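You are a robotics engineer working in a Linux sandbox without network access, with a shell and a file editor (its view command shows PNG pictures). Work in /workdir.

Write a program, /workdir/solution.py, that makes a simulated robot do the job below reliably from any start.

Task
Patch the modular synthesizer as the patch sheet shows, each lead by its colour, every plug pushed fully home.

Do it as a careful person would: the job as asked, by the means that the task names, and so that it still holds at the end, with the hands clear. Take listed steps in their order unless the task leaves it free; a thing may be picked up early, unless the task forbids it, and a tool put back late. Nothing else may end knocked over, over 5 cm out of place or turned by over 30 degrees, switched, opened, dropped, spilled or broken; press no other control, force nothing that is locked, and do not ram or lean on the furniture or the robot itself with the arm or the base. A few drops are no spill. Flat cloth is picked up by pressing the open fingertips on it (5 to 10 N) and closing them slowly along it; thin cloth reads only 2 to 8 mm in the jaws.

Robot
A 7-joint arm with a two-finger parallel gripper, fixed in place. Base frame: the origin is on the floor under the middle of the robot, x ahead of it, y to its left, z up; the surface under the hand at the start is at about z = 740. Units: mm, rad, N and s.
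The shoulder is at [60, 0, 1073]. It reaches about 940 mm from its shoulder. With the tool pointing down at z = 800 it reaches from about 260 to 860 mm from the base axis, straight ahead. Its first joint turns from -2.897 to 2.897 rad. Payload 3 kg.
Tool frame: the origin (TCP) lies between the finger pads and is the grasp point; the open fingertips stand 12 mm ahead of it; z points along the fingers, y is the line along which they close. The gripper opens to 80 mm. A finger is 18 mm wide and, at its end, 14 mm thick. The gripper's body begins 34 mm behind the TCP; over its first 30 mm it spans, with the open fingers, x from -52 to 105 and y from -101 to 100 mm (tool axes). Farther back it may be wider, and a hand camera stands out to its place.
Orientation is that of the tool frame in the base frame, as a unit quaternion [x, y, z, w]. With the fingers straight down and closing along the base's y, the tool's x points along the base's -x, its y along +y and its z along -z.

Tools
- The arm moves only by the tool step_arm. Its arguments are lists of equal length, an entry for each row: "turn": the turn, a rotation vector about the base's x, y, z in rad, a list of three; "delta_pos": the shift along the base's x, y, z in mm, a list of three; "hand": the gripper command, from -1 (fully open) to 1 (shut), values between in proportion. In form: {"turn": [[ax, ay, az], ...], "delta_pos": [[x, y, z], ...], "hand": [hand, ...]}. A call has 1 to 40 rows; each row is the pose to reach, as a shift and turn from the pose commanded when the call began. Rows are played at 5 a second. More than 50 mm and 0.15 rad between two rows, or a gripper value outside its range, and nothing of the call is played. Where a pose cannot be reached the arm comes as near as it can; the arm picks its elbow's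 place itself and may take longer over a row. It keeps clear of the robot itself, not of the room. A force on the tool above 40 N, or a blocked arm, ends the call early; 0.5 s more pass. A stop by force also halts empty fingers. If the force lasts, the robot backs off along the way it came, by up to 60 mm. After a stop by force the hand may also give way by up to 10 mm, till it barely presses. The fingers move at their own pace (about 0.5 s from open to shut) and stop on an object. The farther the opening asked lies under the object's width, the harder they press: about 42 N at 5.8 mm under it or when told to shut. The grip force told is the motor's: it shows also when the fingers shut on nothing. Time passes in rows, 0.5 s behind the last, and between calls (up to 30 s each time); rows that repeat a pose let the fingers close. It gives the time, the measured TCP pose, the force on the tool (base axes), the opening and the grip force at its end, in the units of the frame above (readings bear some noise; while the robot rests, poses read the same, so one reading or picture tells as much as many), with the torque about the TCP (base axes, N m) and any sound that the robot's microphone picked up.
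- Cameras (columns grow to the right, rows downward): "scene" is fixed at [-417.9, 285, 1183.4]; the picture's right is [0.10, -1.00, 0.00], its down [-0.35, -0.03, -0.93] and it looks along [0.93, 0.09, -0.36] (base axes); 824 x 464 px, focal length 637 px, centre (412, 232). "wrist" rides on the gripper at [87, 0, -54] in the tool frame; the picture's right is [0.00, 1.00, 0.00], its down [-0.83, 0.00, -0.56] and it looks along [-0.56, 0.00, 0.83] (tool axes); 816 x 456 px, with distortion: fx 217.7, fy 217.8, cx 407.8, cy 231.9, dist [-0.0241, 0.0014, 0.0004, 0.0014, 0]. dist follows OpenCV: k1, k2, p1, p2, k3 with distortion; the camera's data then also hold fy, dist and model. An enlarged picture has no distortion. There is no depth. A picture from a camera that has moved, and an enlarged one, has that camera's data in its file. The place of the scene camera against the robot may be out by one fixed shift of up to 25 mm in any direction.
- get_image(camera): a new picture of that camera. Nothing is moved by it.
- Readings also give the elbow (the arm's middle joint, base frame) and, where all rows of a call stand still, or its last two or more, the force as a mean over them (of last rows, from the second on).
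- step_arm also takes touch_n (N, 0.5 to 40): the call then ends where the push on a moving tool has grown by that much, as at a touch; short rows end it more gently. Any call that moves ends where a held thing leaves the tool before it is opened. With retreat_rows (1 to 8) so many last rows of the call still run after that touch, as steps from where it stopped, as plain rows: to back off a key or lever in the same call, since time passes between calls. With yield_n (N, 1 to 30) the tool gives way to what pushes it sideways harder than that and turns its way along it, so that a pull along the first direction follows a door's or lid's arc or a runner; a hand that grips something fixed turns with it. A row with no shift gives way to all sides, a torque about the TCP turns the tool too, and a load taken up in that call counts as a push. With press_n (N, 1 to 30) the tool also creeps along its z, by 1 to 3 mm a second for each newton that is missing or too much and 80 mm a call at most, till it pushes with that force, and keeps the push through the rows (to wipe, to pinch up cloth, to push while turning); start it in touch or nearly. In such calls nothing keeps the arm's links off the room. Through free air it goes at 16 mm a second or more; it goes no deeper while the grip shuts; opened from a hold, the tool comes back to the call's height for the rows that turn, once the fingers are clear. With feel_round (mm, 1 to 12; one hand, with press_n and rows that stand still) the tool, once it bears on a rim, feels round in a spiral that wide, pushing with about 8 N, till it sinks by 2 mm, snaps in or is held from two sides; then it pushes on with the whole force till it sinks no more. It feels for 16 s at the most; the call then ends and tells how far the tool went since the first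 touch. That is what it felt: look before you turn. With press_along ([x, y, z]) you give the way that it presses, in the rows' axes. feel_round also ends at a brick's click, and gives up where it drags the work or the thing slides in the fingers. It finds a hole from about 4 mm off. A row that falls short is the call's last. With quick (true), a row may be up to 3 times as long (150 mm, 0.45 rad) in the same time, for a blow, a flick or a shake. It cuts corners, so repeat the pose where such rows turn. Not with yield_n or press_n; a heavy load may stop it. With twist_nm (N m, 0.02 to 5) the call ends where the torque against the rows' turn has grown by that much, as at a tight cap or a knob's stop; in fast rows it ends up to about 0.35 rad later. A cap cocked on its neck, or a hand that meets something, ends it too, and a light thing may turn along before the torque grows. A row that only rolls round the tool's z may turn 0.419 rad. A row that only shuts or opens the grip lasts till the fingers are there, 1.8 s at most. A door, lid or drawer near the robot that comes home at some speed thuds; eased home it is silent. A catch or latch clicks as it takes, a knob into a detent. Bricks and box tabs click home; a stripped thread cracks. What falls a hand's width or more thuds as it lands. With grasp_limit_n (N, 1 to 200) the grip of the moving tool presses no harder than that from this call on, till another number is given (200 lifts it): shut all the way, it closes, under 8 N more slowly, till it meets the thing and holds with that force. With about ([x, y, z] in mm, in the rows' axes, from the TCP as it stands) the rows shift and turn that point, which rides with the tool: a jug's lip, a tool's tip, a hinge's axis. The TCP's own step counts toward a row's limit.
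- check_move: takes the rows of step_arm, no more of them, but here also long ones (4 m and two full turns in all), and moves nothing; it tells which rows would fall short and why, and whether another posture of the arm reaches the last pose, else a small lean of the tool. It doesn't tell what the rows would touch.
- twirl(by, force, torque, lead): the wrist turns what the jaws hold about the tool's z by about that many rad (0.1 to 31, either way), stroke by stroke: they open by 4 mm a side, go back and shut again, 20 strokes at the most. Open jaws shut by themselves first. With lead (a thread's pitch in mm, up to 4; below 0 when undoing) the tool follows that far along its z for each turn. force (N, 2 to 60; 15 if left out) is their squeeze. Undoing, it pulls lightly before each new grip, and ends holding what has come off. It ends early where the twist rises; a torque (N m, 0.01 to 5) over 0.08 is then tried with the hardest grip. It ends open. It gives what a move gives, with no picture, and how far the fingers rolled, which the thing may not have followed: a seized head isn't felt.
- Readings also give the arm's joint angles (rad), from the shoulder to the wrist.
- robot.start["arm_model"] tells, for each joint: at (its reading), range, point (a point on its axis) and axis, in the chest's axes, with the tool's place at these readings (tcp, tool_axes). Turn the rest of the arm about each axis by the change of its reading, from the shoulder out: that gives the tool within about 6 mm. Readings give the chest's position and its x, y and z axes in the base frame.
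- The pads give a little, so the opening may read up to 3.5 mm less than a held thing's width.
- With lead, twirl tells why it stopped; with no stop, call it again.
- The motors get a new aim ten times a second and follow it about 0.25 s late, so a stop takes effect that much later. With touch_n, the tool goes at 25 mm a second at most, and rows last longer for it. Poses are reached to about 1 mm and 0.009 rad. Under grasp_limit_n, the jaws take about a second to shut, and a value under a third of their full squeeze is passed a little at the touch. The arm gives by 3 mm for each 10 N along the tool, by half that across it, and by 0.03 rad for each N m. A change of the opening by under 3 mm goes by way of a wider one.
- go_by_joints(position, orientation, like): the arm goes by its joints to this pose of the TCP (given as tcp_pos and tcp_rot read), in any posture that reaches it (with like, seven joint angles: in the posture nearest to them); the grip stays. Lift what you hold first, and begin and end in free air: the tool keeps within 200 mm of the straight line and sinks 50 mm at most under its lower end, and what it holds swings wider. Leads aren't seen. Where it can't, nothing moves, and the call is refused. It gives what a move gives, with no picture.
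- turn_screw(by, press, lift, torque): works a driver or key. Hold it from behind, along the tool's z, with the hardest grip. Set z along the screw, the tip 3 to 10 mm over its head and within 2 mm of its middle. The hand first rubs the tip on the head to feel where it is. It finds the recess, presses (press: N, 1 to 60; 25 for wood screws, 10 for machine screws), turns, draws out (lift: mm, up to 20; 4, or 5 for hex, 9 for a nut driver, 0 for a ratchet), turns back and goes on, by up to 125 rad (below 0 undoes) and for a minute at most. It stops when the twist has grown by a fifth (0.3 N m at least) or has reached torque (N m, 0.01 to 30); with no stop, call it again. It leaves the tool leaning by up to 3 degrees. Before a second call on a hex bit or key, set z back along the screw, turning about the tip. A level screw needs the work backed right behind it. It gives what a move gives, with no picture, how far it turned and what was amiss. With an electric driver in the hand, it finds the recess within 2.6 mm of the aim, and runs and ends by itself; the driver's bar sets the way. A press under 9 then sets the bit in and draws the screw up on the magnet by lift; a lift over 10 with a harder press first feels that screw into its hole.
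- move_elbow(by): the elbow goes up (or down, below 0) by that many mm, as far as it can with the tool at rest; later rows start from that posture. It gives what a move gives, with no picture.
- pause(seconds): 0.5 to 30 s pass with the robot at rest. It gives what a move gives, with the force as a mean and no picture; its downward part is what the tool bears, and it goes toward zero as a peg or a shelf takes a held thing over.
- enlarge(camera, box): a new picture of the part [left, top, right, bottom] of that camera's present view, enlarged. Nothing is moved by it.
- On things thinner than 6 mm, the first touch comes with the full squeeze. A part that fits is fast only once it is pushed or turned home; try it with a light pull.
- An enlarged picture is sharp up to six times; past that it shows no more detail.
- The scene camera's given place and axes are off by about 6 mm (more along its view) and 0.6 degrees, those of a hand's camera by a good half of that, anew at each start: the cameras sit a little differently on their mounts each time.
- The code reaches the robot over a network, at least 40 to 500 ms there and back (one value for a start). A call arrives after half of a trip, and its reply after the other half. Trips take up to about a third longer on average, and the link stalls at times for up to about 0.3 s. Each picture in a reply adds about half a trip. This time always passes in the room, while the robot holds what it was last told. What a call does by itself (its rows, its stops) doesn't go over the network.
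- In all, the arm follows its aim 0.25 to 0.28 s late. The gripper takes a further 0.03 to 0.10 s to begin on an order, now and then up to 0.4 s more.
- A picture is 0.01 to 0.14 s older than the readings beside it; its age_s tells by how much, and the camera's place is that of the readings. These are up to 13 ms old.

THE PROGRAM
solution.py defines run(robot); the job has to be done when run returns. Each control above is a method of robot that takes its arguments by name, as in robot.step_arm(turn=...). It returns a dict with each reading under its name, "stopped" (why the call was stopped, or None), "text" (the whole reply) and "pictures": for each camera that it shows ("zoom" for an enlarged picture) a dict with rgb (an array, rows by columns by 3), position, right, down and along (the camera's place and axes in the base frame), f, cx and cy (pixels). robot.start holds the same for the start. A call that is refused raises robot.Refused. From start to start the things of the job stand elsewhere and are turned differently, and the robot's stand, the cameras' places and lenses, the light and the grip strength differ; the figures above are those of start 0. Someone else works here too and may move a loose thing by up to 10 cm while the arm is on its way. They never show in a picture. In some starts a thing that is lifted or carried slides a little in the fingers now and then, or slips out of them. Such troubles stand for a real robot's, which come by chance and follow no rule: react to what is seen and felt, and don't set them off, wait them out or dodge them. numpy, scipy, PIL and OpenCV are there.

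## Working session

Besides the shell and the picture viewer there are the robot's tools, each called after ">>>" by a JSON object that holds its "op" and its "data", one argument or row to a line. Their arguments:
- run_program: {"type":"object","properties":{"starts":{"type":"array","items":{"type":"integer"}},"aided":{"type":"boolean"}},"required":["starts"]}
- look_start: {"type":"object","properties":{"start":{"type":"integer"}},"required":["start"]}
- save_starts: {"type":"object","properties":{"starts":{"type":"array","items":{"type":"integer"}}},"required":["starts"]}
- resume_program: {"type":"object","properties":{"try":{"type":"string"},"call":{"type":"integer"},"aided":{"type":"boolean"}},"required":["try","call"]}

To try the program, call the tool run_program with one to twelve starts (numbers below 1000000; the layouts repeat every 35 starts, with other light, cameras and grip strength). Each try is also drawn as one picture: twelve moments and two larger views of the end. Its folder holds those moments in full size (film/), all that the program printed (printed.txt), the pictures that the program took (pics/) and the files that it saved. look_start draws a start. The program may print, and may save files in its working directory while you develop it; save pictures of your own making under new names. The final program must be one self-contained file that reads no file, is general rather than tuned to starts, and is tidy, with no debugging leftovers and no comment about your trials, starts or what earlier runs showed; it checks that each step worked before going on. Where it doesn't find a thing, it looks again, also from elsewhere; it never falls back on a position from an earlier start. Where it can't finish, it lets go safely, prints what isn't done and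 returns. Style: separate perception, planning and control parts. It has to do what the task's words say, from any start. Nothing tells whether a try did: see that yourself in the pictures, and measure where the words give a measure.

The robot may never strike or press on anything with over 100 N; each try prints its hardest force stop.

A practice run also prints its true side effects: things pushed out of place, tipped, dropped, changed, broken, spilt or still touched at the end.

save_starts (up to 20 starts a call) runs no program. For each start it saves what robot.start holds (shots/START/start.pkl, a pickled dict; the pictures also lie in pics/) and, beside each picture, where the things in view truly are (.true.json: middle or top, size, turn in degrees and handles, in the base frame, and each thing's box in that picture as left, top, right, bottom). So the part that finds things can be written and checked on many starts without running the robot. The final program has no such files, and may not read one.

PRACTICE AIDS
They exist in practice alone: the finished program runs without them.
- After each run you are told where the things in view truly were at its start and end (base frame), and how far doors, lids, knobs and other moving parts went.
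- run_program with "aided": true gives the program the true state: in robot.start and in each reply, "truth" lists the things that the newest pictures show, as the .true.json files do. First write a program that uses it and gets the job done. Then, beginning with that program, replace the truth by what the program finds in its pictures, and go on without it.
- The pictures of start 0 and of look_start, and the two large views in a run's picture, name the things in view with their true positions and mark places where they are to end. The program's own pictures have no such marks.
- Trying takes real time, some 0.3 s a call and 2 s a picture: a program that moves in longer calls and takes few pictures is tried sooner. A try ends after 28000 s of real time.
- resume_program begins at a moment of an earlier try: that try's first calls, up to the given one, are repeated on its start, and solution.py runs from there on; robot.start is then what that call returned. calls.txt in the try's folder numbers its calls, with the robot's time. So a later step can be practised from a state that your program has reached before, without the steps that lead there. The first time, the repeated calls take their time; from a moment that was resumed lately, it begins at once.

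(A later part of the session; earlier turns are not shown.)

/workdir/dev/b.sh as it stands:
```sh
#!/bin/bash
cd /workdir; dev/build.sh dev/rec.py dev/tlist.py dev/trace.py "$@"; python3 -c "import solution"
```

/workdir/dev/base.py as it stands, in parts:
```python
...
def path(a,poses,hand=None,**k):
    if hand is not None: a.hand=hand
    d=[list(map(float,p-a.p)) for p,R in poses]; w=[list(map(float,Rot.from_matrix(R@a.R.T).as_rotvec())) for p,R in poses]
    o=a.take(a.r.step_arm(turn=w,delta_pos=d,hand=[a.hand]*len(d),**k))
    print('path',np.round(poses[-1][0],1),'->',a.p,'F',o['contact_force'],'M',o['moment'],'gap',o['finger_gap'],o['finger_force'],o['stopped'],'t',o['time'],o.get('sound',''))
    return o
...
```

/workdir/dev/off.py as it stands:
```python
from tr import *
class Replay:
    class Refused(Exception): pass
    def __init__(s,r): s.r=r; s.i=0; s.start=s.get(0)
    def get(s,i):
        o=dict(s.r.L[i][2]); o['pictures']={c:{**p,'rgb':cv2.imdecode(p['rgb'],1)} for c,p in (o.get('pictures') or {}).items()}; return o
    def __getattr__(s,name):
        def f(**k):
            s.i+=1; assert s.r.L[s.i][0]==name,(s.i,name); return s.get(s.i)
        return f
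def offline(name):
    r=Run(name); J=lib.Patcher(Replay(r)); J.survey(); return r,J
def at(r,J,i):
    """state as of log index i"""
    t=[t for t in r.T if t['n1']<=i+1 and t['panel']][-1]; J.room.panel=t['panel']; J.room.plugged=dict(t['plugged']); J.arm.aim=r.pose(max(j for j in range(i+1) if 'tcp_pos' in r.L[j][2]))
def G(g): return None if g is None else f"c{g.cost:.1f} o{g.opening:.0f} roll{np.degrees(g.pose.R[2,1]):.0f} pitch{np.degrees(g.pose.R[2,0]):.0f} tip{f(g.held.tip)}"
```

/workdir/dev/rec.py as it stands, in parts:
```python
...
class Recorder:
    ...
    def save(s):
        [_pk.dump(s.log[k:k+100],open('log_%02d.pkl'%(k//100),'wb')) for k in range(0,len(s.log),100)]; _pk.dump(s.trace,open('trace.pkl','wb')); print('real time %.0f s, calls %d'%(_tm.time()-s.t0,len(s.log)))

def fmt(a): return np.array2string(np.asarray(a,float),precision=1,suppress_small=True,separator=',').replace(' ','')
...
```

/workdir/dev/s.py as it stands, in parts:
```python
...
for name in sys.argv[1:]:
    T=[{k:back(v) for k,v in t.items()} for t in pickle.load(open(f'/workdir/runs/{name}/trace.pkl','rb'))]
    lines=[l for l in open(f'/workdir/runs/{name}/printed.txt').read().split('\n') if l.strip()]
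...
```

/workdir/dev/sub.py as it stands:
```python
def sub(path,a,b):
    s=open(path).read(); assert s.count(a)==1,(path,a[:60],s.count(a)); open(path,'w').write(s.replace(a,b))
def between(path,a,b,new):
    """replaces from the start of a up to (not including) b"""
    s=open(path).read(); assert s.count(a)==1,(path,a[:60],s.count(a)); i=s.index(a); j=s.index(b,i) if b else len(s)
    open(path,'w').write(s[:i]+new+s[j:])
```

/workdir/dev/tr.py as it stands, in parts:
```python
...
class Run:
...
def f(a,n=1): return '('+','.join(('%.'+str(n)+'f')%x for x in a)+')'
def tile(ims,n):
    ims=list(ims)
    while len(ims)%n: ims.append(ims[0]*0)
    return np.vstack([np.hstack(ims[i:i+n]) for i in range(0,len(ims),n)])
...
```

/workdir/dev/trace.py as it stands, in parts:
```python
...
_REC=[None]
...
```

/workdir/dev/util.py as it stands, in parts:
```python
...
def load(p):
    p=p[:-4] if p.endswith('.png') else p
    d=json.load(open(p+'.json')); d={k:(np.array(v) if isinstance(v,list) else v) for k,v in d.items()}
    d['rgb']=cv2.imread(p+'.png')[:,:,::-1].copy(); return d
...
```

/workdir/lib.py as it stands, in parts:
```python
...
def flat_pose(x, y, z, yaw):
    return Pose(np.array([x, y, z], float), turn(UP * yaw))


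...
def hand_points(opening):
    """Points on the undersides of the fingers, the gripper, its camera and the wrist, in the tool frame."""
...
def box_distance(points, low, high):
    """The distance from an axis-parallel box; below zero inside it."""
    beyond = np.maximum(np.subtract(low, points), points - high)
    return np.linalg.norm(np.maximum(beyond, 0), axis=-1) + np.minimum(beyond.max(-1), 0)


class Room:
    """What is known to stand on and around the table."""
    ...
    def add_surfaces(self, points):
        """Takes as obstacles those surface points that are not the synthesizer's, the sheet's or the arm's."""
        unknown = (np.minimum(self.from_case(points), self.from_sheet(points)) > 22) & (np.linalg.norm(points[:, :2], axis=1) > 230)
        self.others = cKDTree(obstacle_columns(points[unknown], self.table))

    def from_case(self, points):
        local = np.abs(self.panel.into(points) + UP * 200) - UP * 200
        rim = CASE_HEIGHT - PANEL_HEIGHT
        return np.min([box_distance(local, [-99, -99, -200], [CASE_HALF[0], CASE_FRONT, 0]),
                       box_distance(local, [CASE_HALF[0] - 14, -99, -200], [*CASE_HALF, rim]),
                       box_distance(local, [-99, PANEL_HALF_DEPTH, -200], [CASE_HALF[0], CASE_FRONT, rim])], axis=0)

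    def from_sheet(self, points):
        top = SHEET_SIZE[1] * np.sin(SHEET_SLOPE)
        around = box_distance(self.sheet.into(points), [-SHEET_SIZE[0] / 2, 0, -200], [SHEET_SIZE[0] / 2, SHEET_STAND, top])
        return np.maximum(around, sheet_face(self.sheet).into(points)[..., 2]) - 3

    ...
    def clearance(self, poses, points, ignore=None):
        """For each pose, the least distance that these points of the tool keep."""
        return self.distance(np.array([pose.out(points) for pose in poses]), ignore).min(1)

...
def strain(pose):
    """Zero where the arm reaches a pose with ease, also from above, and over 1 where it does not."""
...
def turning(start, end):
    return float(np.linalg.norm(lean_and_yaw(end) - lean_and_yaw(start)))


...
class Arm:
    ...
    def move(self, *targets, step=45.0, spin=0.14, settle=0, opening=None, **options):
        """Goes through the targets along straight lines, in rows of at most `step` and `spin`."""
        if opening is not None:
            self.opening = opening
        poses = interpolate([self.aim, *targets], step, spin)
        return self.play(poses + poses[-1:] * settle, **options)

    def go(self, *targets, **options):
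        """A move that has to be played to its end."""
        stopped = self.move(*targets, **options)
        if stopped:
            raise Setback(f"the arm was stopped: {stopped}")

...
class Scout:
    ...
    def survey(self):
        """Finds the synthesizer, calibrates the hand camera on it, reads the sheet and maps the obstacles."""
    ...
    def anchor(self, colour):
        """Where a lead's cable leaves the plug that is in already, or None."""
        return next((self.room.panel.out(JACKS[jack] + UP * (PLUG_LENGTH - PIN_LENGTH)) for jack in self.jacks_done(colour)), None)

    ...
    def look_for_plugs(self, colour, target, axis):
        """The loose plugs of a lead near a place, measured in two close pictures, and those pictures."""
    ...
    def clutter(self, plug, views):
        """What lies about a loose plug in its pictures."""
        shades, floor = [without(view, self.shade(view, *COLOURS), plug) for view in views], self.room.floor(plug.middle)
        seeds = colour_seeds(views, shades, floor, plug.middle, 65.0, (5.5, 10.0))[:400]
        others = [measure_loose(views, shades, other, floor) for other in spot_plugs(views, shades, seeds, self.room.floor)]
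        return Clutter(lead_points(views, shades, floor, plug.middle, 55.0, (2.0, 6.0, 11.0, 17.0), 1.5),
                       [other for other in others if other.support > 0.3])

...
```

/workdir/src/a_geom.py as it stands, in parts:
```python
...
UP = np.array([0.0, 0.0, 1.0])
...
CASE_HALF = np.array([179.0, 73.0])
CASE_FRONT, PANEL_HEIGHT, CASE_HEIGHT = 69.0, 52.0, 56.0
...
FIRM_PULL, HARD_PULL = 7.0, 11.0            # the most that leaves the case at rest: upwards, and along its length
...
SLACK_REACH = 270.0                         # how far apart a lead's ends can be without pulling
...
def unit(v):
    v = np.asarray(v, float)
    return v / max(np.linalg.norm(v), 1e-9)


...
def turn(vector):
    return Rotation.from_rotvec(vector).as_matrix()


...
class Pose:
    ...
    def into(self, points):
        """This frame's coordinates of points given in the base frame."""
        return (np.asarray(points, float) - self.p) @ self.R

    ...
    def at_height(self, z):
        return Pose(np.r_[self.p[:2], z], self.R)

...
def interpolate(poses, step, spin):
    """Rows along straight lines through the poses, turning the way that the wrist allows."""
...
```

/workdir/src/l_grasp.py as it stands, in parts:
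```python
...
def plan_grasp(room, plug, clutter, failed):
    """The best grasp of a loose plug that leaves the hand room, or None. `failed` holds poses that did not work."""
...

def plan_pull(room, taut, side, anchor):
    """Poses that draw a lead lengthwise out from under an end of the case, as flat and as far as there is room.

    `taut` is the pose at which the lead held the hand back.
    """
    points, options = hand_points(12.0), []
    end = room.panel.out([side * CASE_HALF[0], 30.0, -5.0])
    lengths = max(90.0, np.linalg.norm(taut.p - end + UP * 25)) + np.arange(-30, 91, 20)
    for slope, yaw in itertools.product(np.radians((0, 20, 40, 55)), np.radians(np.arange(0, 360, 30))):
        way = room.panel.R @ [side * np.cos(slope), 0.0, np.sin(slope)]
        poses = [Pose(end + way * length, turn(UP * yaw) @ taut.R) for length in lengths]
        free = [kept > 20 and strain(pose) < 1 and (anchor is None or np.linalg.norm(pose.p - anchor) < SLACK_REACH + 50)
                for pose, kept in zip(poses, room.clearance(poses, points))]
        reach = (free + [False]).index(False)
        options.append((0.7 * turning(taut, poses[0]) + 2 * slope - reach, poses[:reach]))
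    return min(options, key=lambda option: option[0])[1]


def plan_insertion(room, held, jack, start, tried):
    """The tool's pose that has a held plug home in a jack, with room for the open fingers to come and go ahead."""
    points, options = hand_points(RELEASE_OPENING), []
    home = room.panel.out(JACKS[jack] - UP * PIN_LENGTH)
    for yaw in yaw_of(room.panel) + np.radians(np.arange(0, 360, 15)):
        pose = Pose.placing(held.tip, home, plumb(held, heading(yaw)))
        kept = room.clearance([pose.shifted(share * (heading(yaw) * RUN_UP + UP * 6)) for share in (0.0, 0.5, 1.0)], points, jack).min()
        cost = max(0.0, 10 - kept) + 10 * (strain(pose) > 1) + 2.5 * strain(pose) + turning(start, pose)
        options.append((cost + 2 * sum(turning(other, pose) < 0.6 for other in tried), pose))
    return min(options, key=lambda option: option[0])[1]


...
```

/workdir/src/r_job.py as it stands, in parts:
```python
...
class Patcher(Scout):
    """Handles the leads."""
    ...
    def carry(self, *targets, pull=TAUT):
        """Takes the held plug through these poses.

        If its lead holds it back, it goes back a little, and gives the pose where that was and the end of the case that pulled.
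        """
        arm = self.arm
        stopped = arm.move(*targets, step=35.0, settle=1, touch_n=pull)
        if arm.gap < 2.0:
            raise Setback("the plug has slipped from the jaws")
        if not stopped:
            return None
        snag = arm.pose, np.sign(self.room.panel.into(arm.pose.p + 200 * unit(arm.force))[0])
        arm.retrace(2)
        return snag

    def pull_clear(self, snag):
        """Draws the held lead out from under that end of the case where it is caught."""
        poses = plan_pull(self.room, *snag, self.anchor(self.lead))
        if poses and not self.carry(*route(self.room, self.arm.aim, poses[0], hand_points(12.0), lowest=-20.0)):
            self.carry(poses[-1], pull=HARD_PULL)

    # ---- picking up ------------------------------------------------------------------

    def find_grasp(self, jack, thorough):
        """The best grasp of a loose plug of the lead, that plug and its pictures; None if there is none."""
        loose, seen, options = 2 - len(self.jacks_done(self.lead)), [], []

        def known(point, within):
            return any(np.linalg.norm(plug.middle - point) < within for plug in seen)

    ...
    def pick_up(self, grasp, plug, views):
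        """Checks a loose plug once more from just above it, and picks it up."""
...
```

```bash
cd /workdir && python3 dev/calls.py 029_start58 295-304 369-378 463-467 | cut -c1-170;  python3 dev/calls.py 029_start60 282-292 382-390 408-414 436-444 | cut -c1-170
```

```text
295 t681 r3 d(0,0,25) h1.00 lim=200.0 -> (220.5,-61.5,-12.1) y-39 z(2,2) F(-1,5,-2) g9.7/44  |o(6.5,0.4,9.2)t91 z770
296 t682 move_elbow by=150.0 -> (220.6,-61.3,-12.1) y-39 z(2,2) F(-0,1,1) g9.7/44 out of reach, approached as far as |o(6.5,-0.4,9.3)t91 z770
297 t683 r26 d(-9,17,126) h1.00 touch=3.5 -> (221.2,-62.1,-12.0) y-39 z(2,2) F(-1,4,-0) g9.7/44 stopped in row 1:  |o(5.5,0.3,9.3)t91 z770
298 t684 r1 d(0,0,-0) h1.00  -> (221.9,-62.4,-13.1) y-39 z(2,2) F(-0,3,-2) g9.7/44  |o(5.8,0.5,9.2)t91 z769
299 t685 r30 d(-9,17,126) h1.00 touch=3.5 -> (221.7,-61.9,-1.7) y-39 z(2,2) F(-1,3,-1) g9.7/44 stopped in row 1:  |o(5.3,-0.2,8.6)t91 z781
300 t686 r1 d(0,0,-10) h1.00  -> (222.0,-63.5,-12.0) y-39 z(2,2) F(-0,2,-1) g9.7/44  |o(6.0,-0.3,9.3)t91 z770
301 t688 r9 d(27,92,33) h1.00 touch=3.5 -> (211.3,-65.5,-5.7) y-39 z(2,2) F(-1,4,-1) g9.7/44 stopped in row 2:  |o(5.8,0.3,8.6)t91 z777
302 t689 r2 d(11,4,-8) h1.00  -> (222.1,-63.9,-12.2) y-39 z(2,2) F(0,1,0) g9.7/44  |o(5.7,0.5,9.1)t91 z770
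303 t691 r26 d(-9,17,126) h1.00 touch=3.5 -> (221.1,-61.7,0.1) y-39 z(2,2) F(-0,4,-2) g9.7/44 stopped in row 1:  |o(5.9,0.5,9.4)t91 z782
304 t691 r1 d(0,0,-12) h1.00  -> (222.2,-62.2,-11.6) y-39 z(2,2) F(-0,0,-0) g9.7/44  |o(5.7,-0.1,8.7)t91 z771

369 t794 r3 d(0,0,25) h1.00 lim=200.0 -> (263.9,-36.7,-9.9) y-26 z(-0,0) F(1,-0,0) g9.3/40  |o(14.1,0.3,9.3)t92 z772
370 t795 move_elbow by=150.0 -> (263.7,-36.5,-9.9) y-26 z(-0,0) F(-0,-0,0) g9.3/40 out of reach, approached as far as |o(14.4,0.4,9.3)t92 z772
371 t802 r36 d(-50,14,124) h1.00 touch=3.5 -> (264.7,-36.4,145.3) y-26 z(-0,0) F(-0,1,-2) g9.3/40 stopped in row 6:  |o(13.8,-0.1,9.5)t92 z927
372 t803 r2 d(0,0,-61) h1.00  -> (264.7,-35.7,84.9) y-26 z(-0,0) F(-0,-1,0) g9.3/40  |o(14.3,-0.4,10.1)t92 z866
373 t806 r34 d(-50,14,30) h1.00 touch=3.5 -> (263.9,-35.5,130.9) y-26 z(-0,-0) F(-2,1,-3) g9.3/40 stopped in row 2:  |o(13.8,0.1,10.2)t92 z912
374 t807 r2 d(0,0,-46) h1.00  -> (264.1,-37.5,83.2) y-26 z(-0,-0) F(0,1,-0) g9.3/40  |o(14.5,-0.2,9.5)t92 z865
375 t812 r6 d(8,58,42) h1.00 touch=3.5 -> (273.2,19.8,124.2) y-27 z(-0,-0) F(0,1,-0) g9.3/40  |o(13.8,-0.0,9.5)t92 z906
376 t817 r5 d(69,-1,98) h1.00 touch=11.0 -> (336.3,19.5,216.7) y-27 z(-1,-0) F(-3,-0,-8) g9.4/38  |o(12.5,0.6,5.9)t132 z1002
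377 t819 r28 d(-127,-43,-111) h1.00 touch=3.5 -> (336.1,19.2,222.9) y-27 z(-1,-0) F(-2,0,-4) g9.4/39 stopped in row 1:  |o(12.6,0.2,6.1)t132 z1008
378 t820 r1 d(5,1,2) h1.00  -> (341.9,21.2,223.4) y-26 z(-0,-0) F(-5,2,-7) g9.4/39  |o(12.5,0.5,6.6)t133 z1008

463 t1024 r7 d(0,0,25) h1.00 touch=25.0 -> (123.0,-35.9,53.1) y-100 z(0,0) F(0,-1,0) g9.8/44 heard: pop |o(-1.6,0.1,15.4)t1 z829
464 t1033 r28 d(157,-40,311) h1.00 touch=7.0 -> (123.3,-35.1,196.3) y170 z(0,-0) F(2,1,-5) g9.8/44 stopped in row 17: the force on th |o(-1.4,-0.1,14.6)t1 z973
465 t1034 r2 d(0,0,-46) h1.00  -> (123.7,-35.0,152.9) y170 z(1,-0) F(1,-0,0) g9.8/44  |o(-1.0,-0.4,15.2)t1 z929
466 t1038 r15 d(157,-41,213) h1.00 touch=7.0 -> (122.5,-35.5,198.2) y170 z(0,-0) F(2,1,-5) g9.8/44 stopped in row 4:  |o(-0.7,0.0,14.5)t1 z975
467 t1039 r2 d(0,0,-48) h1.00  -> (124.4,-38.4,151.1) y170 z(1,-0) F(-0,-1,0) g9.8/44  |o(-1.3,-0.3,15.4)t1 z927

282 t647 r3 d(0,0,25) h1.00 lim=200.0 -> (253.9,-61.0,-15.7) y-57 z(0,0) F(0,-0,1) g9.9/33  |o(11.1,-0.3,7.2)t90 z770
283 t648 move_elbow by=150.0 -> (253.5,-60.9,-15.8) y-57 z(0,0) F(0,0,-1) g9.9/33 out of reach, approached as far as |o(11.5,0.4,7.1)t90 z770
284 t653 r24 d(-40,46,129) h1.00 touch=3.5 -> (254.1,-62.6,101.5) y-57 z(0,0) F(-0,1,-2) g9.9/33 stopped in row 4:  |o(10.8,-0.2,7.4)t90 z887
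285 t654 r2 d(0,0,-51) h1.00  -> (253.5,-61.1,48.4) y-57 z(0,0) F(1,-0,-0) g9.9/32  |o(11.2,-0.7,7.3)t90 z834
286 t658 r26 d(-40,46,63) h1.00 touch=3.5 -> (254.1,-60.0,108.2) y-57 z(0,0) F(-1,1,-2) g9.9/33 stopped in row 3:  |o(10.8,0.5,7.1)t90 z894
287 t659 r2 d(0,0,-58) h1.00  -> (254.0,-61.9,49.3) y-57 z(0,0) F(-1,-0,0) g9.9/32  |o(11.4,0.1,7.2)t90 z835
288 t665 r7 d(41,91,42) h1.00 touch=3.5 -> (295.0,28.7,92.7) y-57 z(0,0) F(0,0,-1) g9.9/33  |o(11.0,-0.5,6.6)t90 z879
289 t671 r5 d(92,-0,77) h1.00 touch=11.0 -> (382.8,28.7,162.8) y-57 z(-0,-1) F(-2,0,-2) g10.0/33 stopped in row 5:  |o(10.2,0.2,5.8)t116 z950
290 t672 r2 d(-42,1,-32) h1.00  -> (341.6,31.6,133.1) y-57 z(0,0) F(0,-0,-0) g10.0/33  |o(10.8,0.4,5.9)t115 z920
291 t680 r20 d(-127,-45,-17) h1.00 touch=3.5 -> (214.2,-13.8,115.3) y-180 z(0,-0) F(-0,-0,-0) g10.0/33  |o(10.6,-0.5,5.2)t115 z903
292 enlarge

382 t888 r7 d(0,0,25) h1.00 touch=25.0 -> (123.2,-33.6,51.8) y-55 z(0,0) F(0,-1,-0) g9.9/34 heard: pop |o(0.5,0.7,15.7)t2 z829
383 t899 r35 d(206,-52,311) h1.00 touch=7.0 -> (121.6,-35.0,196.8) y170 z(0,-0) F(1,1,-3) g9.9/34 stopped in row 22: the force on th |o(1.0,0.0,16.7)t1 z973
384 t900 r2 d(0,0,-47) h1.00  -> (123.7,-34.0,151.2) y170 z(0,-0) F(-0,-0,1) g9.9/34  |o(0.8,-0.5,16.1)t1 z928
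385 t907 r9 d(183,-15,14) h1.00 touch=3.5 -> (276.1,-48.8,162.6) y170 z(0,-0) F(-1,0,-1) g9.9/34 stopped in row 7:  |o(1.2,-0.2,16.5)t1 z939
386 t908 r2 d(-31,3,-2) h1.00  -> (244.0,-47.0,162.6) y170 z(0,-0) F(-0,-0,1) g9.9/34  |o(1.0,0.4,16.5)t1 z939
387 t917 r20 d(84,-40,204) h1.00 touch=7.0 -> (123.4,-35.8,204.3) y170 z(0,-0) F(1,0,-4) g9.9/34 stopped in row 7:  |o(0.7,-0.1,16.2)t1 z981
388 t918 r2 d(0,0,-54) h1.00  -> (123.5,-36.1,153.8) y170 z(0,-0) F(0,0,0) g9.9/34  |o(0.9,0.2,16.7)t1 z930
389 t926 r9 d(187,-16,20) h1.00 touch=3.5 -> (279.1,-49.1,168.2) y170 z(0,-0) F(-1,0,-2) g9.9/34 stopped in row 7:  |o(0.7,0.6,16.1)t1 z945
390 t927 r2 d(-32,3,-3) h1.00  -> (247.4,-44.6,167.4) y170 z(0,-0) F(-0,-0,-0) g9.9/34  |o(0.5,-0.1,16.3)t1 z944

408 t978 r2 d(14,23,-12) h1.00  -> (110.4,-60.2,167.1) y-71 z(-0,0) F(-0,-0,0) g9.9/34  |o(1.4,0.4,16.0)t1 z944
409 t980 r8 d(-25,-51,33) h1.00 touch=3.5 -> (110.8,-61.9,192.4) y-71 z(-0,0) F(0,0,-2) g9.9/34 stopped in row 2:  |o(1.0,0.8,16.3)t1 z969
410 t981 r1 d(0,0,-26) h1.00  -> (108.2,-62.1,167.7) y-71 z(-0,0) F(1,0,-0) g9.9/34  |o(1.0,-0.4,16.6)t1 z944
411 t990 r9 d(198,10,-1) h1.00 touch=3.5 -> (308.2,-52.0,165.0) y-71 z(-0,0) F(-1,0,-1) g9.9/34  |o(0.7,0.3,15.9)t1 z942
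412 t994 r4 d(56,-10,82) h1.00 touch=11.0 -> (346.6,-59.9,214.8) y-71 z(-1,-0) F(-2,0,-4) g9.9/34 stopped in row 3:  |o(0.9,-0.3,15.7)t2 z992
413 t995 r2 d(-40,9,-49) h1.00  -> (304.7,-50.1,171.0) y-71 z(0,1) F(0,-1,-0) g9.9/34  |o(1.2,-0.2,15.9)t1 z948
414 t1006 r10 d(-223,-61,35) h1.00 touch=3.5 -> (81.1,-111.6,205.4) y-100 z(0,-0) F(-0,0,-0) g9.9/34  |o(1.2,-0.4,16.3)t2 z982

436 t1045 r3 d(0,0,25) h1.00 lim=200.0 -> (226.4,-69.1,-18.5) y-24 z(-2,-4) F(-1,2,-10) g9.8/32  |o(5.8,-0.4,8.4)t102 z766
437 t1047 r30 d(-32,-95,127) h1.00 touch=3.5 -> (225.9,-70.1,-13.1) y-24 z(-2,-5) F(1,-1,-3) g9.8/32 stopped in row 1:  |o(5.0,0.3,7.9)t108 z772
438 t1048 r1 d(4,1,-0) h1.00  -> (228.3,-69.0,-13.2) y-23 z(-2,-5) F(-0,1,-4) g9.8/32  |o(5.4,0.0,8.8)t108 z771
439 t1049 r34 d(-32,-95,127) h1.00 touch=3.5 -> (228.7,-68.8,-12.5) y-23 z(-2,-5) F(-0,0,-5) g9.8/32 stopped in row 1:  |o(5.6,-0.5,8.4)t109 z772
440 t1050 r1 d(0,0,-1) h1.00  -> (229.8,-68.0,-13.3) y-23 z(-2,-5) F(1,-0,-1) g9.8/32  |o(5.3,-0.2,8.6)t109 z771
441 t1051 r7 d(17,-33,8) h1.00 touch=3.5 -> (230.9,-72.3,-14.4) y-27 z(-2,-4) F(-1,1,-3) g9.8/32 stopped in row 3:  |o(6.2,-0.1,8.5)t109 z770
442 t1052 r2 d(-2,4,-1) h1.00  -> (229.3,-68.1,-13.9) y-24 z(-2,-5) F(-0,-1,-1) g9.8/32  |o(5.3,0.3,8.1)t109 z771
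443 t1054 r30 d(-32,-95,127) h1.00 touch=3.5 -> (228.5,-68.7,-11.6) y-24 z(-2,-5) F(-0,0,-4) g9.8/32 stopped in row 1:  |o(5.8,-0.5,8.3)t110 z773
444 t1054 r1 d(0,0,-2) h1.00  -> (228.5,-67.6,-13.0) y-24 z(-2,-5) F(1,-1,-0) g9.8/33  |o(5.3,0.0,8.0)t110 z772
```

```bash
cd /workdir && ls shots | wc -l; ls shots/0 shots/0/pics; cat > dev/t_pin.py <<'E'
import sys,glob,json; sys.path.insert(0,'/workdir/dev')
from tr import *
for s in range(35):
    T={}
    for p in glob.glob(f'shots/{s}/pics/*.true.json'):
        d=json.load(open(p)); d=d if isinstance(d,list) else d.get('things',d)
        for t in d:
            if 'plug' not in t['name']: T[t['name']]=t
    syn=T.get('modular synthesizer'); 
    if not syn: print(s,'no synth'); continue
    yaw=np.radians(syn['yaw']); c=np.array(syn['centre']); P=flat_pose(*c,yaw)
    if P.R[:,1]@c<0: P=flat_pose(*c,yaw+np.pi)
    out=[]
    for n,t in T.items():
        if 'lead' in n and 'corners' in t:
            C=P.into(t['corners'])[:,:2]
            H=cv2.convexHull(C.astype(np.float32))[:,0]
            pts=np.vstack([np.linspace(a,b,200) for a,b in zip(H,np.roll(H,1,0))])
            d=box_distance(pts,-CASE_HALF,CASE_HALF); k=d.argmin()
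            if d[k]<9: out.append(f"{n[0]} d{d[k]:.0f} at{f(pts[k],0)} in{f(pts[d<2].min(0),0) if d[k]<2 else ''}{f(pts[d<2].max(0),0) if d[k]<2 else ''} C{' '.join(f(x,0) for x in C)}")
    sh=T.get('patch sheet')
    if out: print(s,'sheet',f(P.into(sh['centre'])[:2],0) if sh else None,sh and sh['yaw']-syn['yaw'],' | '.join(out))
E
python3 dev/t_pin.py
```

```text
35
shots/0:
pics
start.pkl

shots/0/pics:
000_scene.json
000_scene.png
000_scene.true.json
000_wrist.json
000_wrist.png
000_wrist.true.json
1 no synth
2 no synth
3 no synth
6 no synth
10 sheet None None p d3 at(182,74) in C(182,74) (236,-78) (279,-61) (211,86)
11 no synth
13 no synth
14 sheet None None r d-18 at(-161,55) in(-181,28)(-147,75) C(-256,-18) (-231,-41) (-137,89) (-166,109)
15 no synth
16 sheet None None o d5 at(184,75) in C(161,142) (213,-10) (256,7) (189,152)
18 sheet None None r d-5 at(-174,68) in(-181,59)(-169,75) C(-272,15) (-237,-14) (-139,113) (-163,134)
23 sheet None None o d2 at(181,73) in C(171,104) (220,-49) (262,-33) (204,113)
24 no synth
25 sheet None None o d-8 at(171,65) in(169,33)(181,75) C(165,89) (208,-62) (252,-48) (196,102)
26 no synth
29 no synth
30 no synth
33 no synth
34 sheet None None r d7 at(-186,76) in C(-274,-20) (-232,-39) (-171,110) (-200,123)
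```

```bash
cd /workdir && cat > dev/t_pin2.py <<'E'
import sys,glob,json,os; sys.path.insert(0,'/workdir/dev')
from tr import *
seen=set()
for d in sorted(glob.glob('runs/*start*'))[::-1]:
    n=os.path.basename(d); s=int(n.split('start')[1].split('_')[0])%35
    if s in seen or not os.path.exists(d+'/log_00.pkl'): continue
    L=pickle.load(open(d+'/log_00.pkl','rb'))[:26]
    if len(L)<24 or L[0][2]['time']>1: continue
    T={}
    for _,_,o,_ in L:
        for t in o.get('truth',[]): T.setdefault(t['name'],t)
    if 'modular synthesizer' not in T: continue
    seen.add(s); syn=T['modular synthesizer']
    yaw=np.radians(syn['yaw']); c=np.array(syn['centre']); P=flat_pose(*c,yaw)
    if P.R[:,1]@c<0: P=flat_pose(*c,yaw+np.pi)
    out=[]
    for nm,t in T.items():
        if 'lead' in nm and 'corners' in t:
            C=P.into(t['corners'])[:,:2]
            H=cv2.convexHull(C.astype(np.float32))[:,0]
            pts=np.vstack([np.linspace(a,b,200) for a,b in zip(H,np.roll(H,1,0))])
            dd=box_distance(pts,-CASE_HALF,CASE_HALF); k=dd.argmin()
            if dd[k]<6: out.append(f"{nm[0]} d{dd[k]:.0f} at{f(pts[k],0)} C{''.join(f(x,0) for x in C)}")
    sh=T.get('patch sheet')
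    print(s,'sheet',f(P.into(sh['centre'])[:2],0) if sh else None,sh and sh['yaw']-syn['yaw'],' | '.join(out))
E
python3 dev/t_pin2.py
```

```text
25 sheet (70,231) -2.0 o d-8 at(171,65) C(165,89)(208,-62)(252,-48)(196,102)
23 sheet None None o d1 at(180,73) C(171,103)(219,-50)(262,-34)(204,111)
18 sheet (48,257) -1.0 r d-5 at(-174,68) C(-272,15)(-236,-14)(-139,113)(-162,133)
16 sheet (-6,279) -2.0 o d5 at(184,75) C(161,142)(213,-10)(256,7)(189,152)
30 sheet (50,277) 0.0 r d-1 at(-178,72) C(-259,10)(-218,-11)(-150,130)(-180,149)
14 sheet (31,266) -1.0 r d-18 at(-161,55) C(-256,-18)(-231,-41)(-137,89)(-166,109)
11 sheet (95,229) -1.0 r d-18 at(-161,55) C(-247,-6)(-207,-29)(-132,108)(-160,129) | o d3 at(182,33) C(199,123)(182,33)(264,45)(305,120)
33 sheet None None r d-2 at(-177,70) C(-270,-10)(-229,-33)(-156,111)(-183,126)
28 sheet (4,278) 3.0 
```

```bash
cd /workdir && python3 - <<'E'
import sys; sys.path.insert(0,'dev')
from sub import *
between('src/l_grasp.py','def plan_pull(','def plan_insertion(','''def plan_pull(room, start, taut, side, anchor):
    """Poses that draw a lead out from under a rear corner of the case: away from that corner, and as flat as there is room for.

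    `taut` is the place at which the lead held the hand back.
    """
    points, options = hand_points(12.0), []
    corner = room.panel.out([side * CASE_HALF[0], CASE_HALF[1], -PANEL_HEIGHT])
    lengths = max(100.0, np.linalg.norm(taut - corner)) + np.arange(-30, 71, 20)
    need = min(12.0, room.clearance([start], points)[0] - 3)
    for back, slope, yaw in itertools.product(np.radians((0, 15, 30, 45)), np.radians((15, 30, 45, 60)), np.radians(np.arange(0, 360, 30))):
        way = room.panel.R @ [side * np.cos(back) * np.cos(slope), np.sin(back) * np.cos(slope), np.sin(slope)]
        poses = [Pose(corner + way * length, turn(UP * yaw) @ start.R) for length in lengths]
        poses = [pose.at_height(max(pose.p[2], room.panel.p[2])) for pose in poses]
        free = [kept > 20 and strain(pose) < 1 and (anchor is None or np.linalg.norm(pose.p - anchor) < SLACK_REACH + 50)
                for pose, kept in zip(poses, room.clearance(poses, points))]
        reach = (free + [False]).index(False)
        options.append((0.5 * turning(start, poses[0]) + 2 * slope - 2 * back - reach, poses[:reach]))
    for _, poses in sorted(options, key=lambda option: option[0]):
        if len(poses) > 2 and room.clearance(interpolate([start, poses[0]], 15.0, 0.15), points).min() > need:
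            return poses
    return []


''')
sub('src/r_job.py','''gives the pose where that was and the end of the case that pulled.''','''gives where that was and which end of the case pulled.''')
sub('src/r_job.py','snag = arm.pose, np.sign','snag = arm.pose.p, np.sign')
between('src/r_job.py','    def pull_clear(self','    # ---- picking up','''    def pull_clear(self, snag):
        """Draws the held lead out from under that end of the case where it is caught."""
        poses = plan_pull(self.room, self.arm.aim, *snag, self.anchor(self.lead))
        if poses and not self.carry(poses[0]):
            self.carry(poses[-1], pull=HARD_PULL)

''')
E
cat > dev/x_pin.py <<'E'


def _run(robot):
    J=Patcher(robot); J.survey(); A=J.arm; P=J.room.panel
    def syn(): return [(fmt(P.into(t['centre'])[:2]),t['yaw'],t['foot_top_z'][1]) for t in A.reading.get('truth',[]) if 'synth' in t['name']]
    T={}
    for e in _REC[0].log:
        for t in e[2].get('truth',[]): T.setdefault(t['name'],t)
    def near(c):
        C=P.into(T[c+' patch lead']['corners'])[:,:2]; H=cv2.convexHull(C.astype(np.float32))[:,0]
        return box_distance(np.vstack([np.linspace(a,b,200) for a,b in zip(H,np.roll(H,1,0))]),-CASE_HALF,CASE_HALF).min()
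    J.lead=min(('red','orange'),key=near)
    place=min(J.sightings[J.lead],key=lambda s:np.linalg.norm(s[0]-T[J.lead+' patch lead']['centre']))
    plugs,views=J.look_for_plugs(J.lead,*place)
    for plug in sorted(plugs[:2],key=lambda p:_WHICH*abs(P.into(p.middle)[0])):
        g=plan_grasp(J.room,plug,J.clutter(plug,views),[])
        if g: break
    J.pick_up(g,plug,views); print('X picked',J.lead,fmt(P.into(plug.middle)),syn())
    for k in range(3):
        snag=J.carry(A.aim.at_height(P.p[2]+340))
        print('X up',snag and (fmt(P.into(snag[0])),snag[1]),syn())
        if not snag: break
        poses=plan_pull(J.room,A.aim,*snag,None); print('X plan',[fmt(P.into(p.p)) for p in poses[:1]+poses[-1:]],poses and round(turning(A.aim,poses[0]),1))
        if poses and not J.carry(poses[0]):
            for q in interpolate([A.aim,poses[-1]],7.0,0.1):
                A.move(q); print('X  ',fmt(P.into(A.pose.p)),fmt(A.force@P.R),syn()) if np.linalg.norm(A.force)>2.5 else None
                if np.linalg.norm(A.force)>11: A.go(poses[0]); break
_WHICH=1
E
dev/b.sh dev/x_pin.py; python3 - <<'E'
import sys,time; sys.path.insert(0,'/workdir/dev')
from off import *
for n,calls in (('029_start58',(299,373,464)),('029_start60',(286,383)),('025_start14',(126,)),('025_start30',(103,))):
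    r,J=offline(n)
    for c in calls:
        at(r,J,c+1); P=J.room.panel; taut=r.pose(c); side=np.sign(P.into(taut.p+200*unit(r.L[c][2]['contact_force']))[0]); t0=time.time()
        ps=plan_pull(J.room,r.pose(c+1),taut.p,side,None); print(n,c,f(P.into(taut.p),0),side,[f(P.into(p.p),0) for p in ps[:1]+ps[-1:]],len(ps),'turn %.1f'%turning(taut,ps[0]) if ps else '','%.1fs'%(time.time()-t0))
E
```

```text
029_start58 299 (222,-62,-2) 1.0 ['(279,131,0)', '(363,179,5)'] 6 turn 2.6 1.5s
029_start58 373 (264,-27,131) 1.0 ['(276,170,86)', '(326,220,157)'] 6 turn 0.0 1.3s
029_start58 464 (116,12,196) 1.0 ['(296,190,113)', '(346,240,184)'] 6 turn 0.0 0.9s
029_start60 286 (254,-60,108) 1.0 ['(247,141,114)', '(282,176,200)'] 6 turn 0.0 0.5s
029_start60 383 (114,12,197) 1.0 ['(323,217,65)', '(384,278,115)'] 6 turn 0.0 0.7s
025_start14 126 (-262,-26,122) -1.0 ['(-245,139,110)', '(-280,174,196)'] 6 turn 0.0 0.5s
025_start30 103 (-191,-45,139) -1.0 ['(-312,206,0)', '(-381,275,24)'] 6 turn 0.0 0.4s
```

```bash
cd /workdir && cat src/e_room.py && cat > dev/t_map.py <<'E'
import sys; sys.path.insert(0,'/workdir/dev')
from off import *
ims=[]
for n in sys.argv[1:]:
    r=Run(n); P=r.panel; t=[t for t in r.T if t.get('others') is not None][0]; im=np.full((330,620,3),255,np.uint8)
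    X=lambda p:np.round(np.asarray(p)[...,:2]*[.5,-.5]+[310,240]).astype(np.int32)
    O=P.into(t['others'])
    for p in O[np.argsort(O[:,2])]: cv2.circle(im,tuple(map(int,X(p))),1,(int(np.clip(80+p[2],0,255)),0,int(np.clip(200-p[2],0,255))),-1)
    cv2.rectangle(im,tuple(map(int,X(-CASE_HALF))),tuple(map(int,X(CASE_HALF))),(0,0,0),1)
    S=t['sheet']; cv2.polylines(im,[X(P.into(S.out([[-210,0,0],[210,0,0],[210,200,0],[-210,200,0]])))],True,(0,150,0))
    T={}
    for _,_,o,_ in r.L:
        for x in o.get('truth',[]): T.setdefault(x['name'],x)
    for nm,x in T.items():
        if 'patch' not in nm and 'synth' not in nm and 'size' in x:
            Q=flat_pose(*x['centre'],np.radians(x['yaw'])); a,b=np.array(x['size'][:2])/2
            cv2.polylines(im,[X(P.into(Q.out([[-a,-b,0],[a,-b,0],[a,b,0],[-a,b,0]])))],True,(0,170,170))
    cv2.putText(im,n,(5,320),0,.5,(0,0,0)); cv2.line(im,(0,140),(620,140),(200,200,200)); ims.append(im)
save('v/x.png',tile(ims,2))
E
python3 dev/t_map.py 029_start58 029_start60 025_start14 025_start30 025_start11 024_start33
```

```text
# ======================================================================================
# Perception: what else stands around
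# ======================================================================================


def surface_points(reference, others):
    """Points of the surfaces in a picture, matched in pictures from a few centimetres beside it."""
    lens = np.array([[reference.focal[0], 0, reference.centre[0]], [0, reference.focal[1], reference.centre[1]], [0, 0, 1]])
    size = tuple(int(n) for n in reference.size)

    def detail(view):
        shades = np.log(grey(cv2.undistort(view.rgb, lens, view.dist)) + 20)
        return cv2.GaussianBlur(shades, (0, 0), 0.8) - cv2.GaussianBlur(shades, (0, 0), 3.0)

    def mean(image):
        return cv2.blur(image, (9, 9))

    own = detail(reference)
    energy = mean(own * own) + 1e-5
    nearness = np.linspace(0.0, 1 / 170, 80)
    scores = np.ones((len(nearness),) + own.shape, np.float32) * 2
    for other in others:
        theirs = detail(other)
        R, shift = other.pose.R.T @ reference.pose.R, other.pose.into(reference.pose.p)
        for layer, near in zip(scores, nearness):
            warp = lens @ (R + near * np.outer(shift, UP)) @ np.linalg.inv(lens)
            moved = cv2.warpPerspective(theirs, warp, size, flags=cv2.INTER_LINEAR | cv2.WARP_INVERSE_MAP)
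            np.minimum(layer, mean(own * moved) / np.sqrt(energy * (mean(moved * moved) + 1e-5)), out=layer)
    best = scores.argmax(0)
    rows, cols = np.nonzero((scores.max(0) > 0.75) & (best > 8) & (best < len(nearness) - 1))
    best, curves = best[rows, cols], scores[:, rows, cols]
    three = [np.take_along_axis(curves, best[None] + k, 0)[0] for k in (-1, 0, 1)]
    rivals = np.where(np.abs(np.arange(len(nearness))[:, None] - best) > 4, curves, -1).max(0)
    depth = 1 / ((best + peak_offset(three)) * nearness[1])
    rays = np.column_stack([cols, rows, np.ones_like(cols)]) @ np.linalg.inv(lens).T
    return reference.pose.out(rays * depth[:, None])[three[1] - rivals > 0.2]


def obstacle_columns(points, table):
    """Points that fill the space under clusters of surface points. Tall ones count as walls, without gaps."""
    cell = 6.0
    points = points[(points[:, 2] > table + 22) & (points[:, 2] < table + 260)]
    points = points[cKDTree(points).query_ball_point(points, 12.0, return_length=True) >= 25]
    cells, members, counts = np.unique(np.round(points[:, :2] / cell), axis=0, return_inverse=True, return_counts=True)
    tops = [(place * cell, np.percentile(points[members.ravel() == index, 2], 75))
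            for index, place in enumerate(cells) if counts[index] >= 4]
    posts = np.reshape([place for place, top in tops if top > table + 100], (-1, 2))
    posts = posts[np.unique(np.round(posts / 30), axis=0, return_index=True)[1]]
    spans = [np.linspace(posts[first], posts[second], 25) for first, second in cKDTree(posts).query_pairs(170.0)]
    tops += [(place * cell, np.inf) for place in np.unique(np.round(np.reshape(spans, (-1, 2)) / cell), axis=0)]
    columns = [[*place, height] for place, top in tops
               for height in np.arange(top if top < table + 130 else table + 450, table, -cell)]
    return np.array(columns + [[1e5] * 3])


def find_brink(views, panel):
    """A frame on the table's front edge, with y across the table: the line where an even surface ends most clearly."""
    table = Pose(panel.out([0.0, -230.0, -PANEL_HEIGHT]), panel.R)
    grid, steps = plane_grid(table, 400.0, 240.0, 2.0), []
    for view in views:
        plan = cv2.GaussianBlur(np.log(view.sample(view.rgb, grid).astype(np.float32) + 10), (0, 0), 1.0)
        change = np.tanh(np.linalg.norm(np.roll(plan, 2, axis=0) - np.roll(plan, -2, axis=0), axis=-1) / 0.2)
        shown = ndimage.minimum_filter(view.shows(view.project(grid), 3), 11)
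        steps.append((change - np.roll(change, -6, axis=0)) * shown)
    step, columns = np.max(steps, axis=0).astype(np.float32), np.arange(0.0, grid.shape[1], 4.0)
    offsets, yaws, _ = lattice(np.arange(-120.0, 100.0, 2.0), np.radians(np.arange(-30.0, 30.1, 0.5)), (0,)).T
    rows = (240.0 + offsets[:, None]) / 2 + np.outer(np.tan(yaws), columns - 200)
    best = np.argmax(pick(step, np.stack(np.broadcast_arrays(columns, rows), -1)).sum(1))
    return Pose(table.out([0.0, offsets[best], 0.0]), panel.R @ turn(UP * yaws[best]))
```

View /workdir/v/x.png

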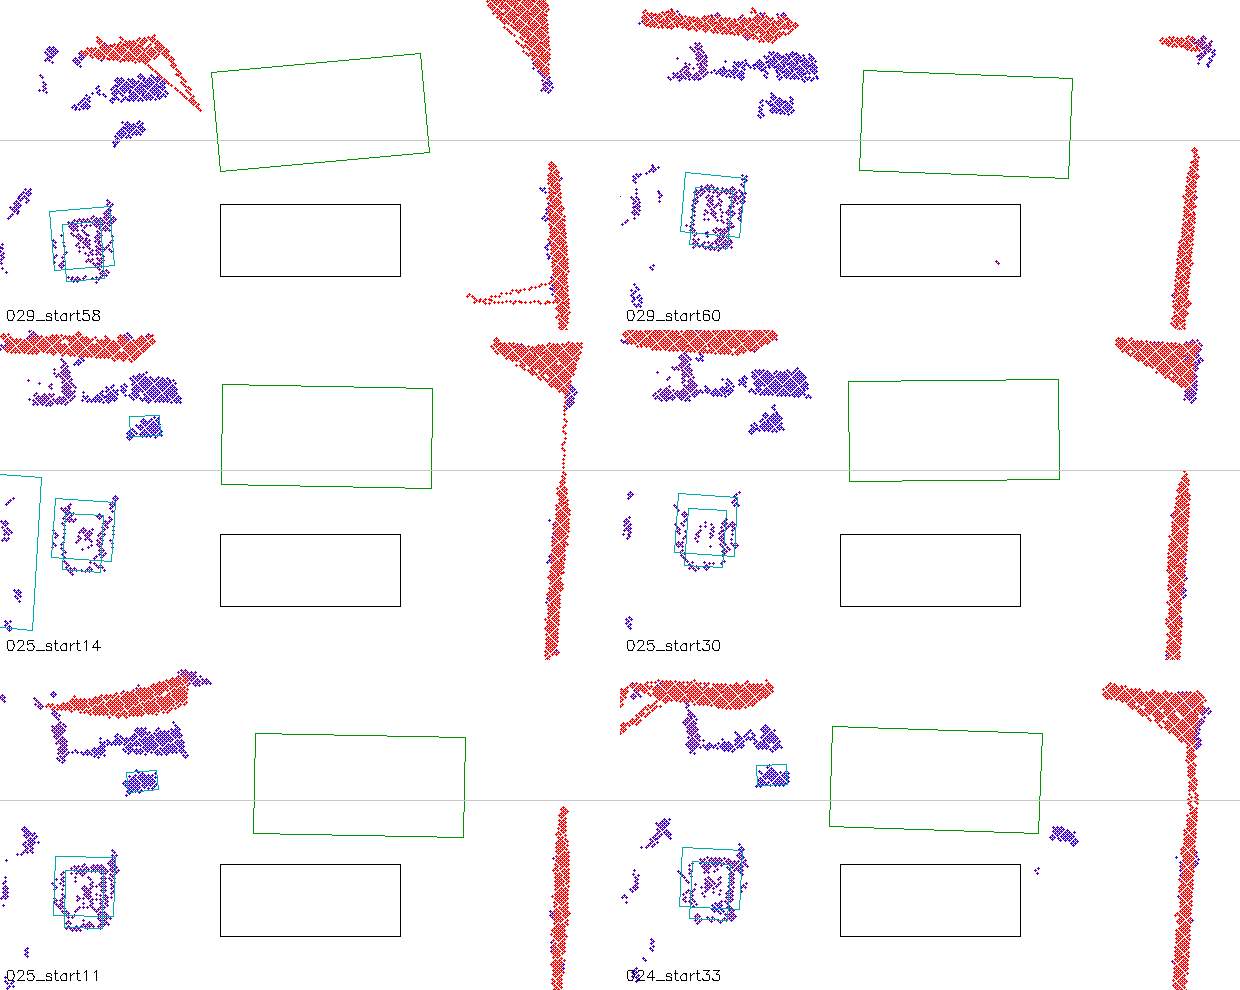

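```bash
cd /workdir && cat > dev/t_surf.py <<'E'
import sys,glob,os; sys.path.insert(0,'/workdir/dev')
from off import *
import lib
out={}
for d in sorted(glob.glob('runs/*start*')):
    n=os.path.basename(d)
    if int(n[:3])<11 or not os.path.exists(d+'/trace.pkl') or not os.path.exists(d+'/log_00.pkl'): continue
    got=[]; old=lib.Room.add_surfaces
    lib.Room.add_surfaces=lambda s,p:got.append(p)
    try:
        r,J=offline(n); out[n]=(got[0],(J.room.panel.p,J.room.panel.R),(J.room.sheet.p,J.room.sheet.R))
    except Exception as e: print(n,repr(e)[:60])
    lib.Room.add_surfaces=old
pickle.dump(out,open('dev/surf.pkl','wb')); print(list(out))
E
timeout 560 python3 dev/t_surf.py 2>&1 | tail -30 | cut -c1-600
```

```text
017_start33 KeyError('scene')
018_start33 KeyError('scene')
019_start30 IndexError('list index out of range')
020_start30 IndexError('list index out of range')
021_start33 KeyError('scene')
022_start33 KeyError('scene')
026_start23 IndexError('list index out of range')
027_start14 IndexError('list index out of range')
028_start23 IndexError('list index out of range')
['023_start14', '023_start15', '023_start18', '023_start26', '023_start28', '023_start3', '023_start33', '023_start7', '024_start28', '024_start33', '025_start11', '025_start14', '025_start23', '025_start30', '029_start51', '029_start53', '029_start58', '029_start60']
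```

```bash
cd /workdir && cat > dev/t_surf2.py <<'E'
import sys; sys.path.insert(0,'/workdir/dev')
from tr import *
from scipy.sparse.csgraph import connected_components
D=pickle.load(open('dev/surf.pkl','rb'))
for n,(pts,P,S) in D.items():
    P=Pose(*P); room=Room(P,Pose(*S),None); table=room.table
    pts=pts[(np.minimum(room.from_case(pts),room.from_sheet(pts))>22)&(np.linalg.norm(pts[:,:2],axis=1)>230)]
    pts=pts[(pts[:,2]>table+22)&(pts[:,2]<table+260)]
    pts=pts[cKDTree(pts).query_ball_point(pts,12.0,return_length=True)>=25]
    cells,mem=np.unique(np.round(pts/8),axis=0,return_inverse=True); mem=mem.ravel()
    T=cKDTree(cells); k,lab=connected_components(T.sparse_distance_matrix(T,3.0)); lab=lab[mem]; out=[]
    for c in range(k):
        q=P.into(pts[lab==c]); m=np.median(q,0)
        if len(q)<600 and -390<m[0]<430 and -260<m[1]<230: out.append(f"{len(q)}@{f(m+[0,0,52],0)}")
    print(n,' '.join(out))
E
python3 dev/t_surf2.py
```

```text
023_start14 
023_start15 8@(115,-174,29) 42@(133,19,109)
023_start18 
023_start26 
023_start28 454@(-377,214,27) 41@(204,71,27)
023_start3 
023_start33 27@(212,57,55)
023_start7 75@(-366,106,248) 476@(-371,183,29) 3@(134,19,112)
024_start28 478@(-375,213,28) 53@(206,72,25)
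024_start33 35@(214,58,54) 494@(264,128,32)
025_start11 
025_start14 
025_start23 77@(-371,-246,250) 60@(-274,-207,252) 502@(-363,215,29)
025_start30 298@(-388,143,45)
029_start51 
029_start53 
029_start58 488@(-364,216,29) 64@(328,-116,247)
029_start60 40@(133,-43,115)
```

```bash
cd /workdir && python3 - <<'E'
import sys; sys.path.insert(0,'dev')
from sub import *
sub('src/e_room.py','''    points = points[cKDTree(points).query_ball_point(points, 12.0, return_length=True) >= 25]
''','''    for radius, least in ((12.0, 25), (50.0, 150)):
        points = points[cKDTree(points).query_ball_point(points, radius, return_length=True) >= least]
''')
sub('src/e_room.py','query_pairs(170.0)]','query_pairs(240.0)]')
sub('src/e_room.py','posts[second], 25)','posts[second], 40)')
E
dev/b.sh dev/x_pin.py; cat > dev/t_map2.py <<'E'
import sys,time; sys.path.insert(0,'/workdir/dev')
from tr import *
D=pickle.load(open('dev/surf.pkl','rb')); ims=[]
for n,(pts,P,S) in D.items():
    P=Pose(*P); S=Pose(*S); room=Room(P,S,None); t0=time.time(); room.add_surfaces(pts); dt=time.time()-t0; im=np.full((240,372,3),255,np.uint8)
    X=lambda p:np.round(np.asarray(p)[...,:2]*[.3,-.3]+[186,150]).astype(np.int32)
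    O=P.into(room.others.data)
    for p in O[np.argsort(O[:,2])]: cv2.circle(im,tuple(map(int,X(p))),1,(int(np.clip(80+p[2],0,255)),0,int(np.clip(200-p[2],0,255))),-1)
    cv2.rectangle(im,tuple(map(int,X(-CASE_HALF))),tuple(map(int,X(CASE_HALF))),(0,0,0),1)
    cv2.polylines(im,[X(P.into(S.out([[-210,0,0],[210,0,0],[210,200,0],[-210,200,0]])))],True,(0,150,0))
    cv2.putText(im,n[4:]+' %.1fs'%dt,(120,232),0,.45,(0,0,0)); im[0]=0; im[:,0]=0; ims.append(im)
save('v/x.png',tile(ims[:4]+ims[6:],4))
E
python3 dev/t_map2.py
```

```text
(no output)
```

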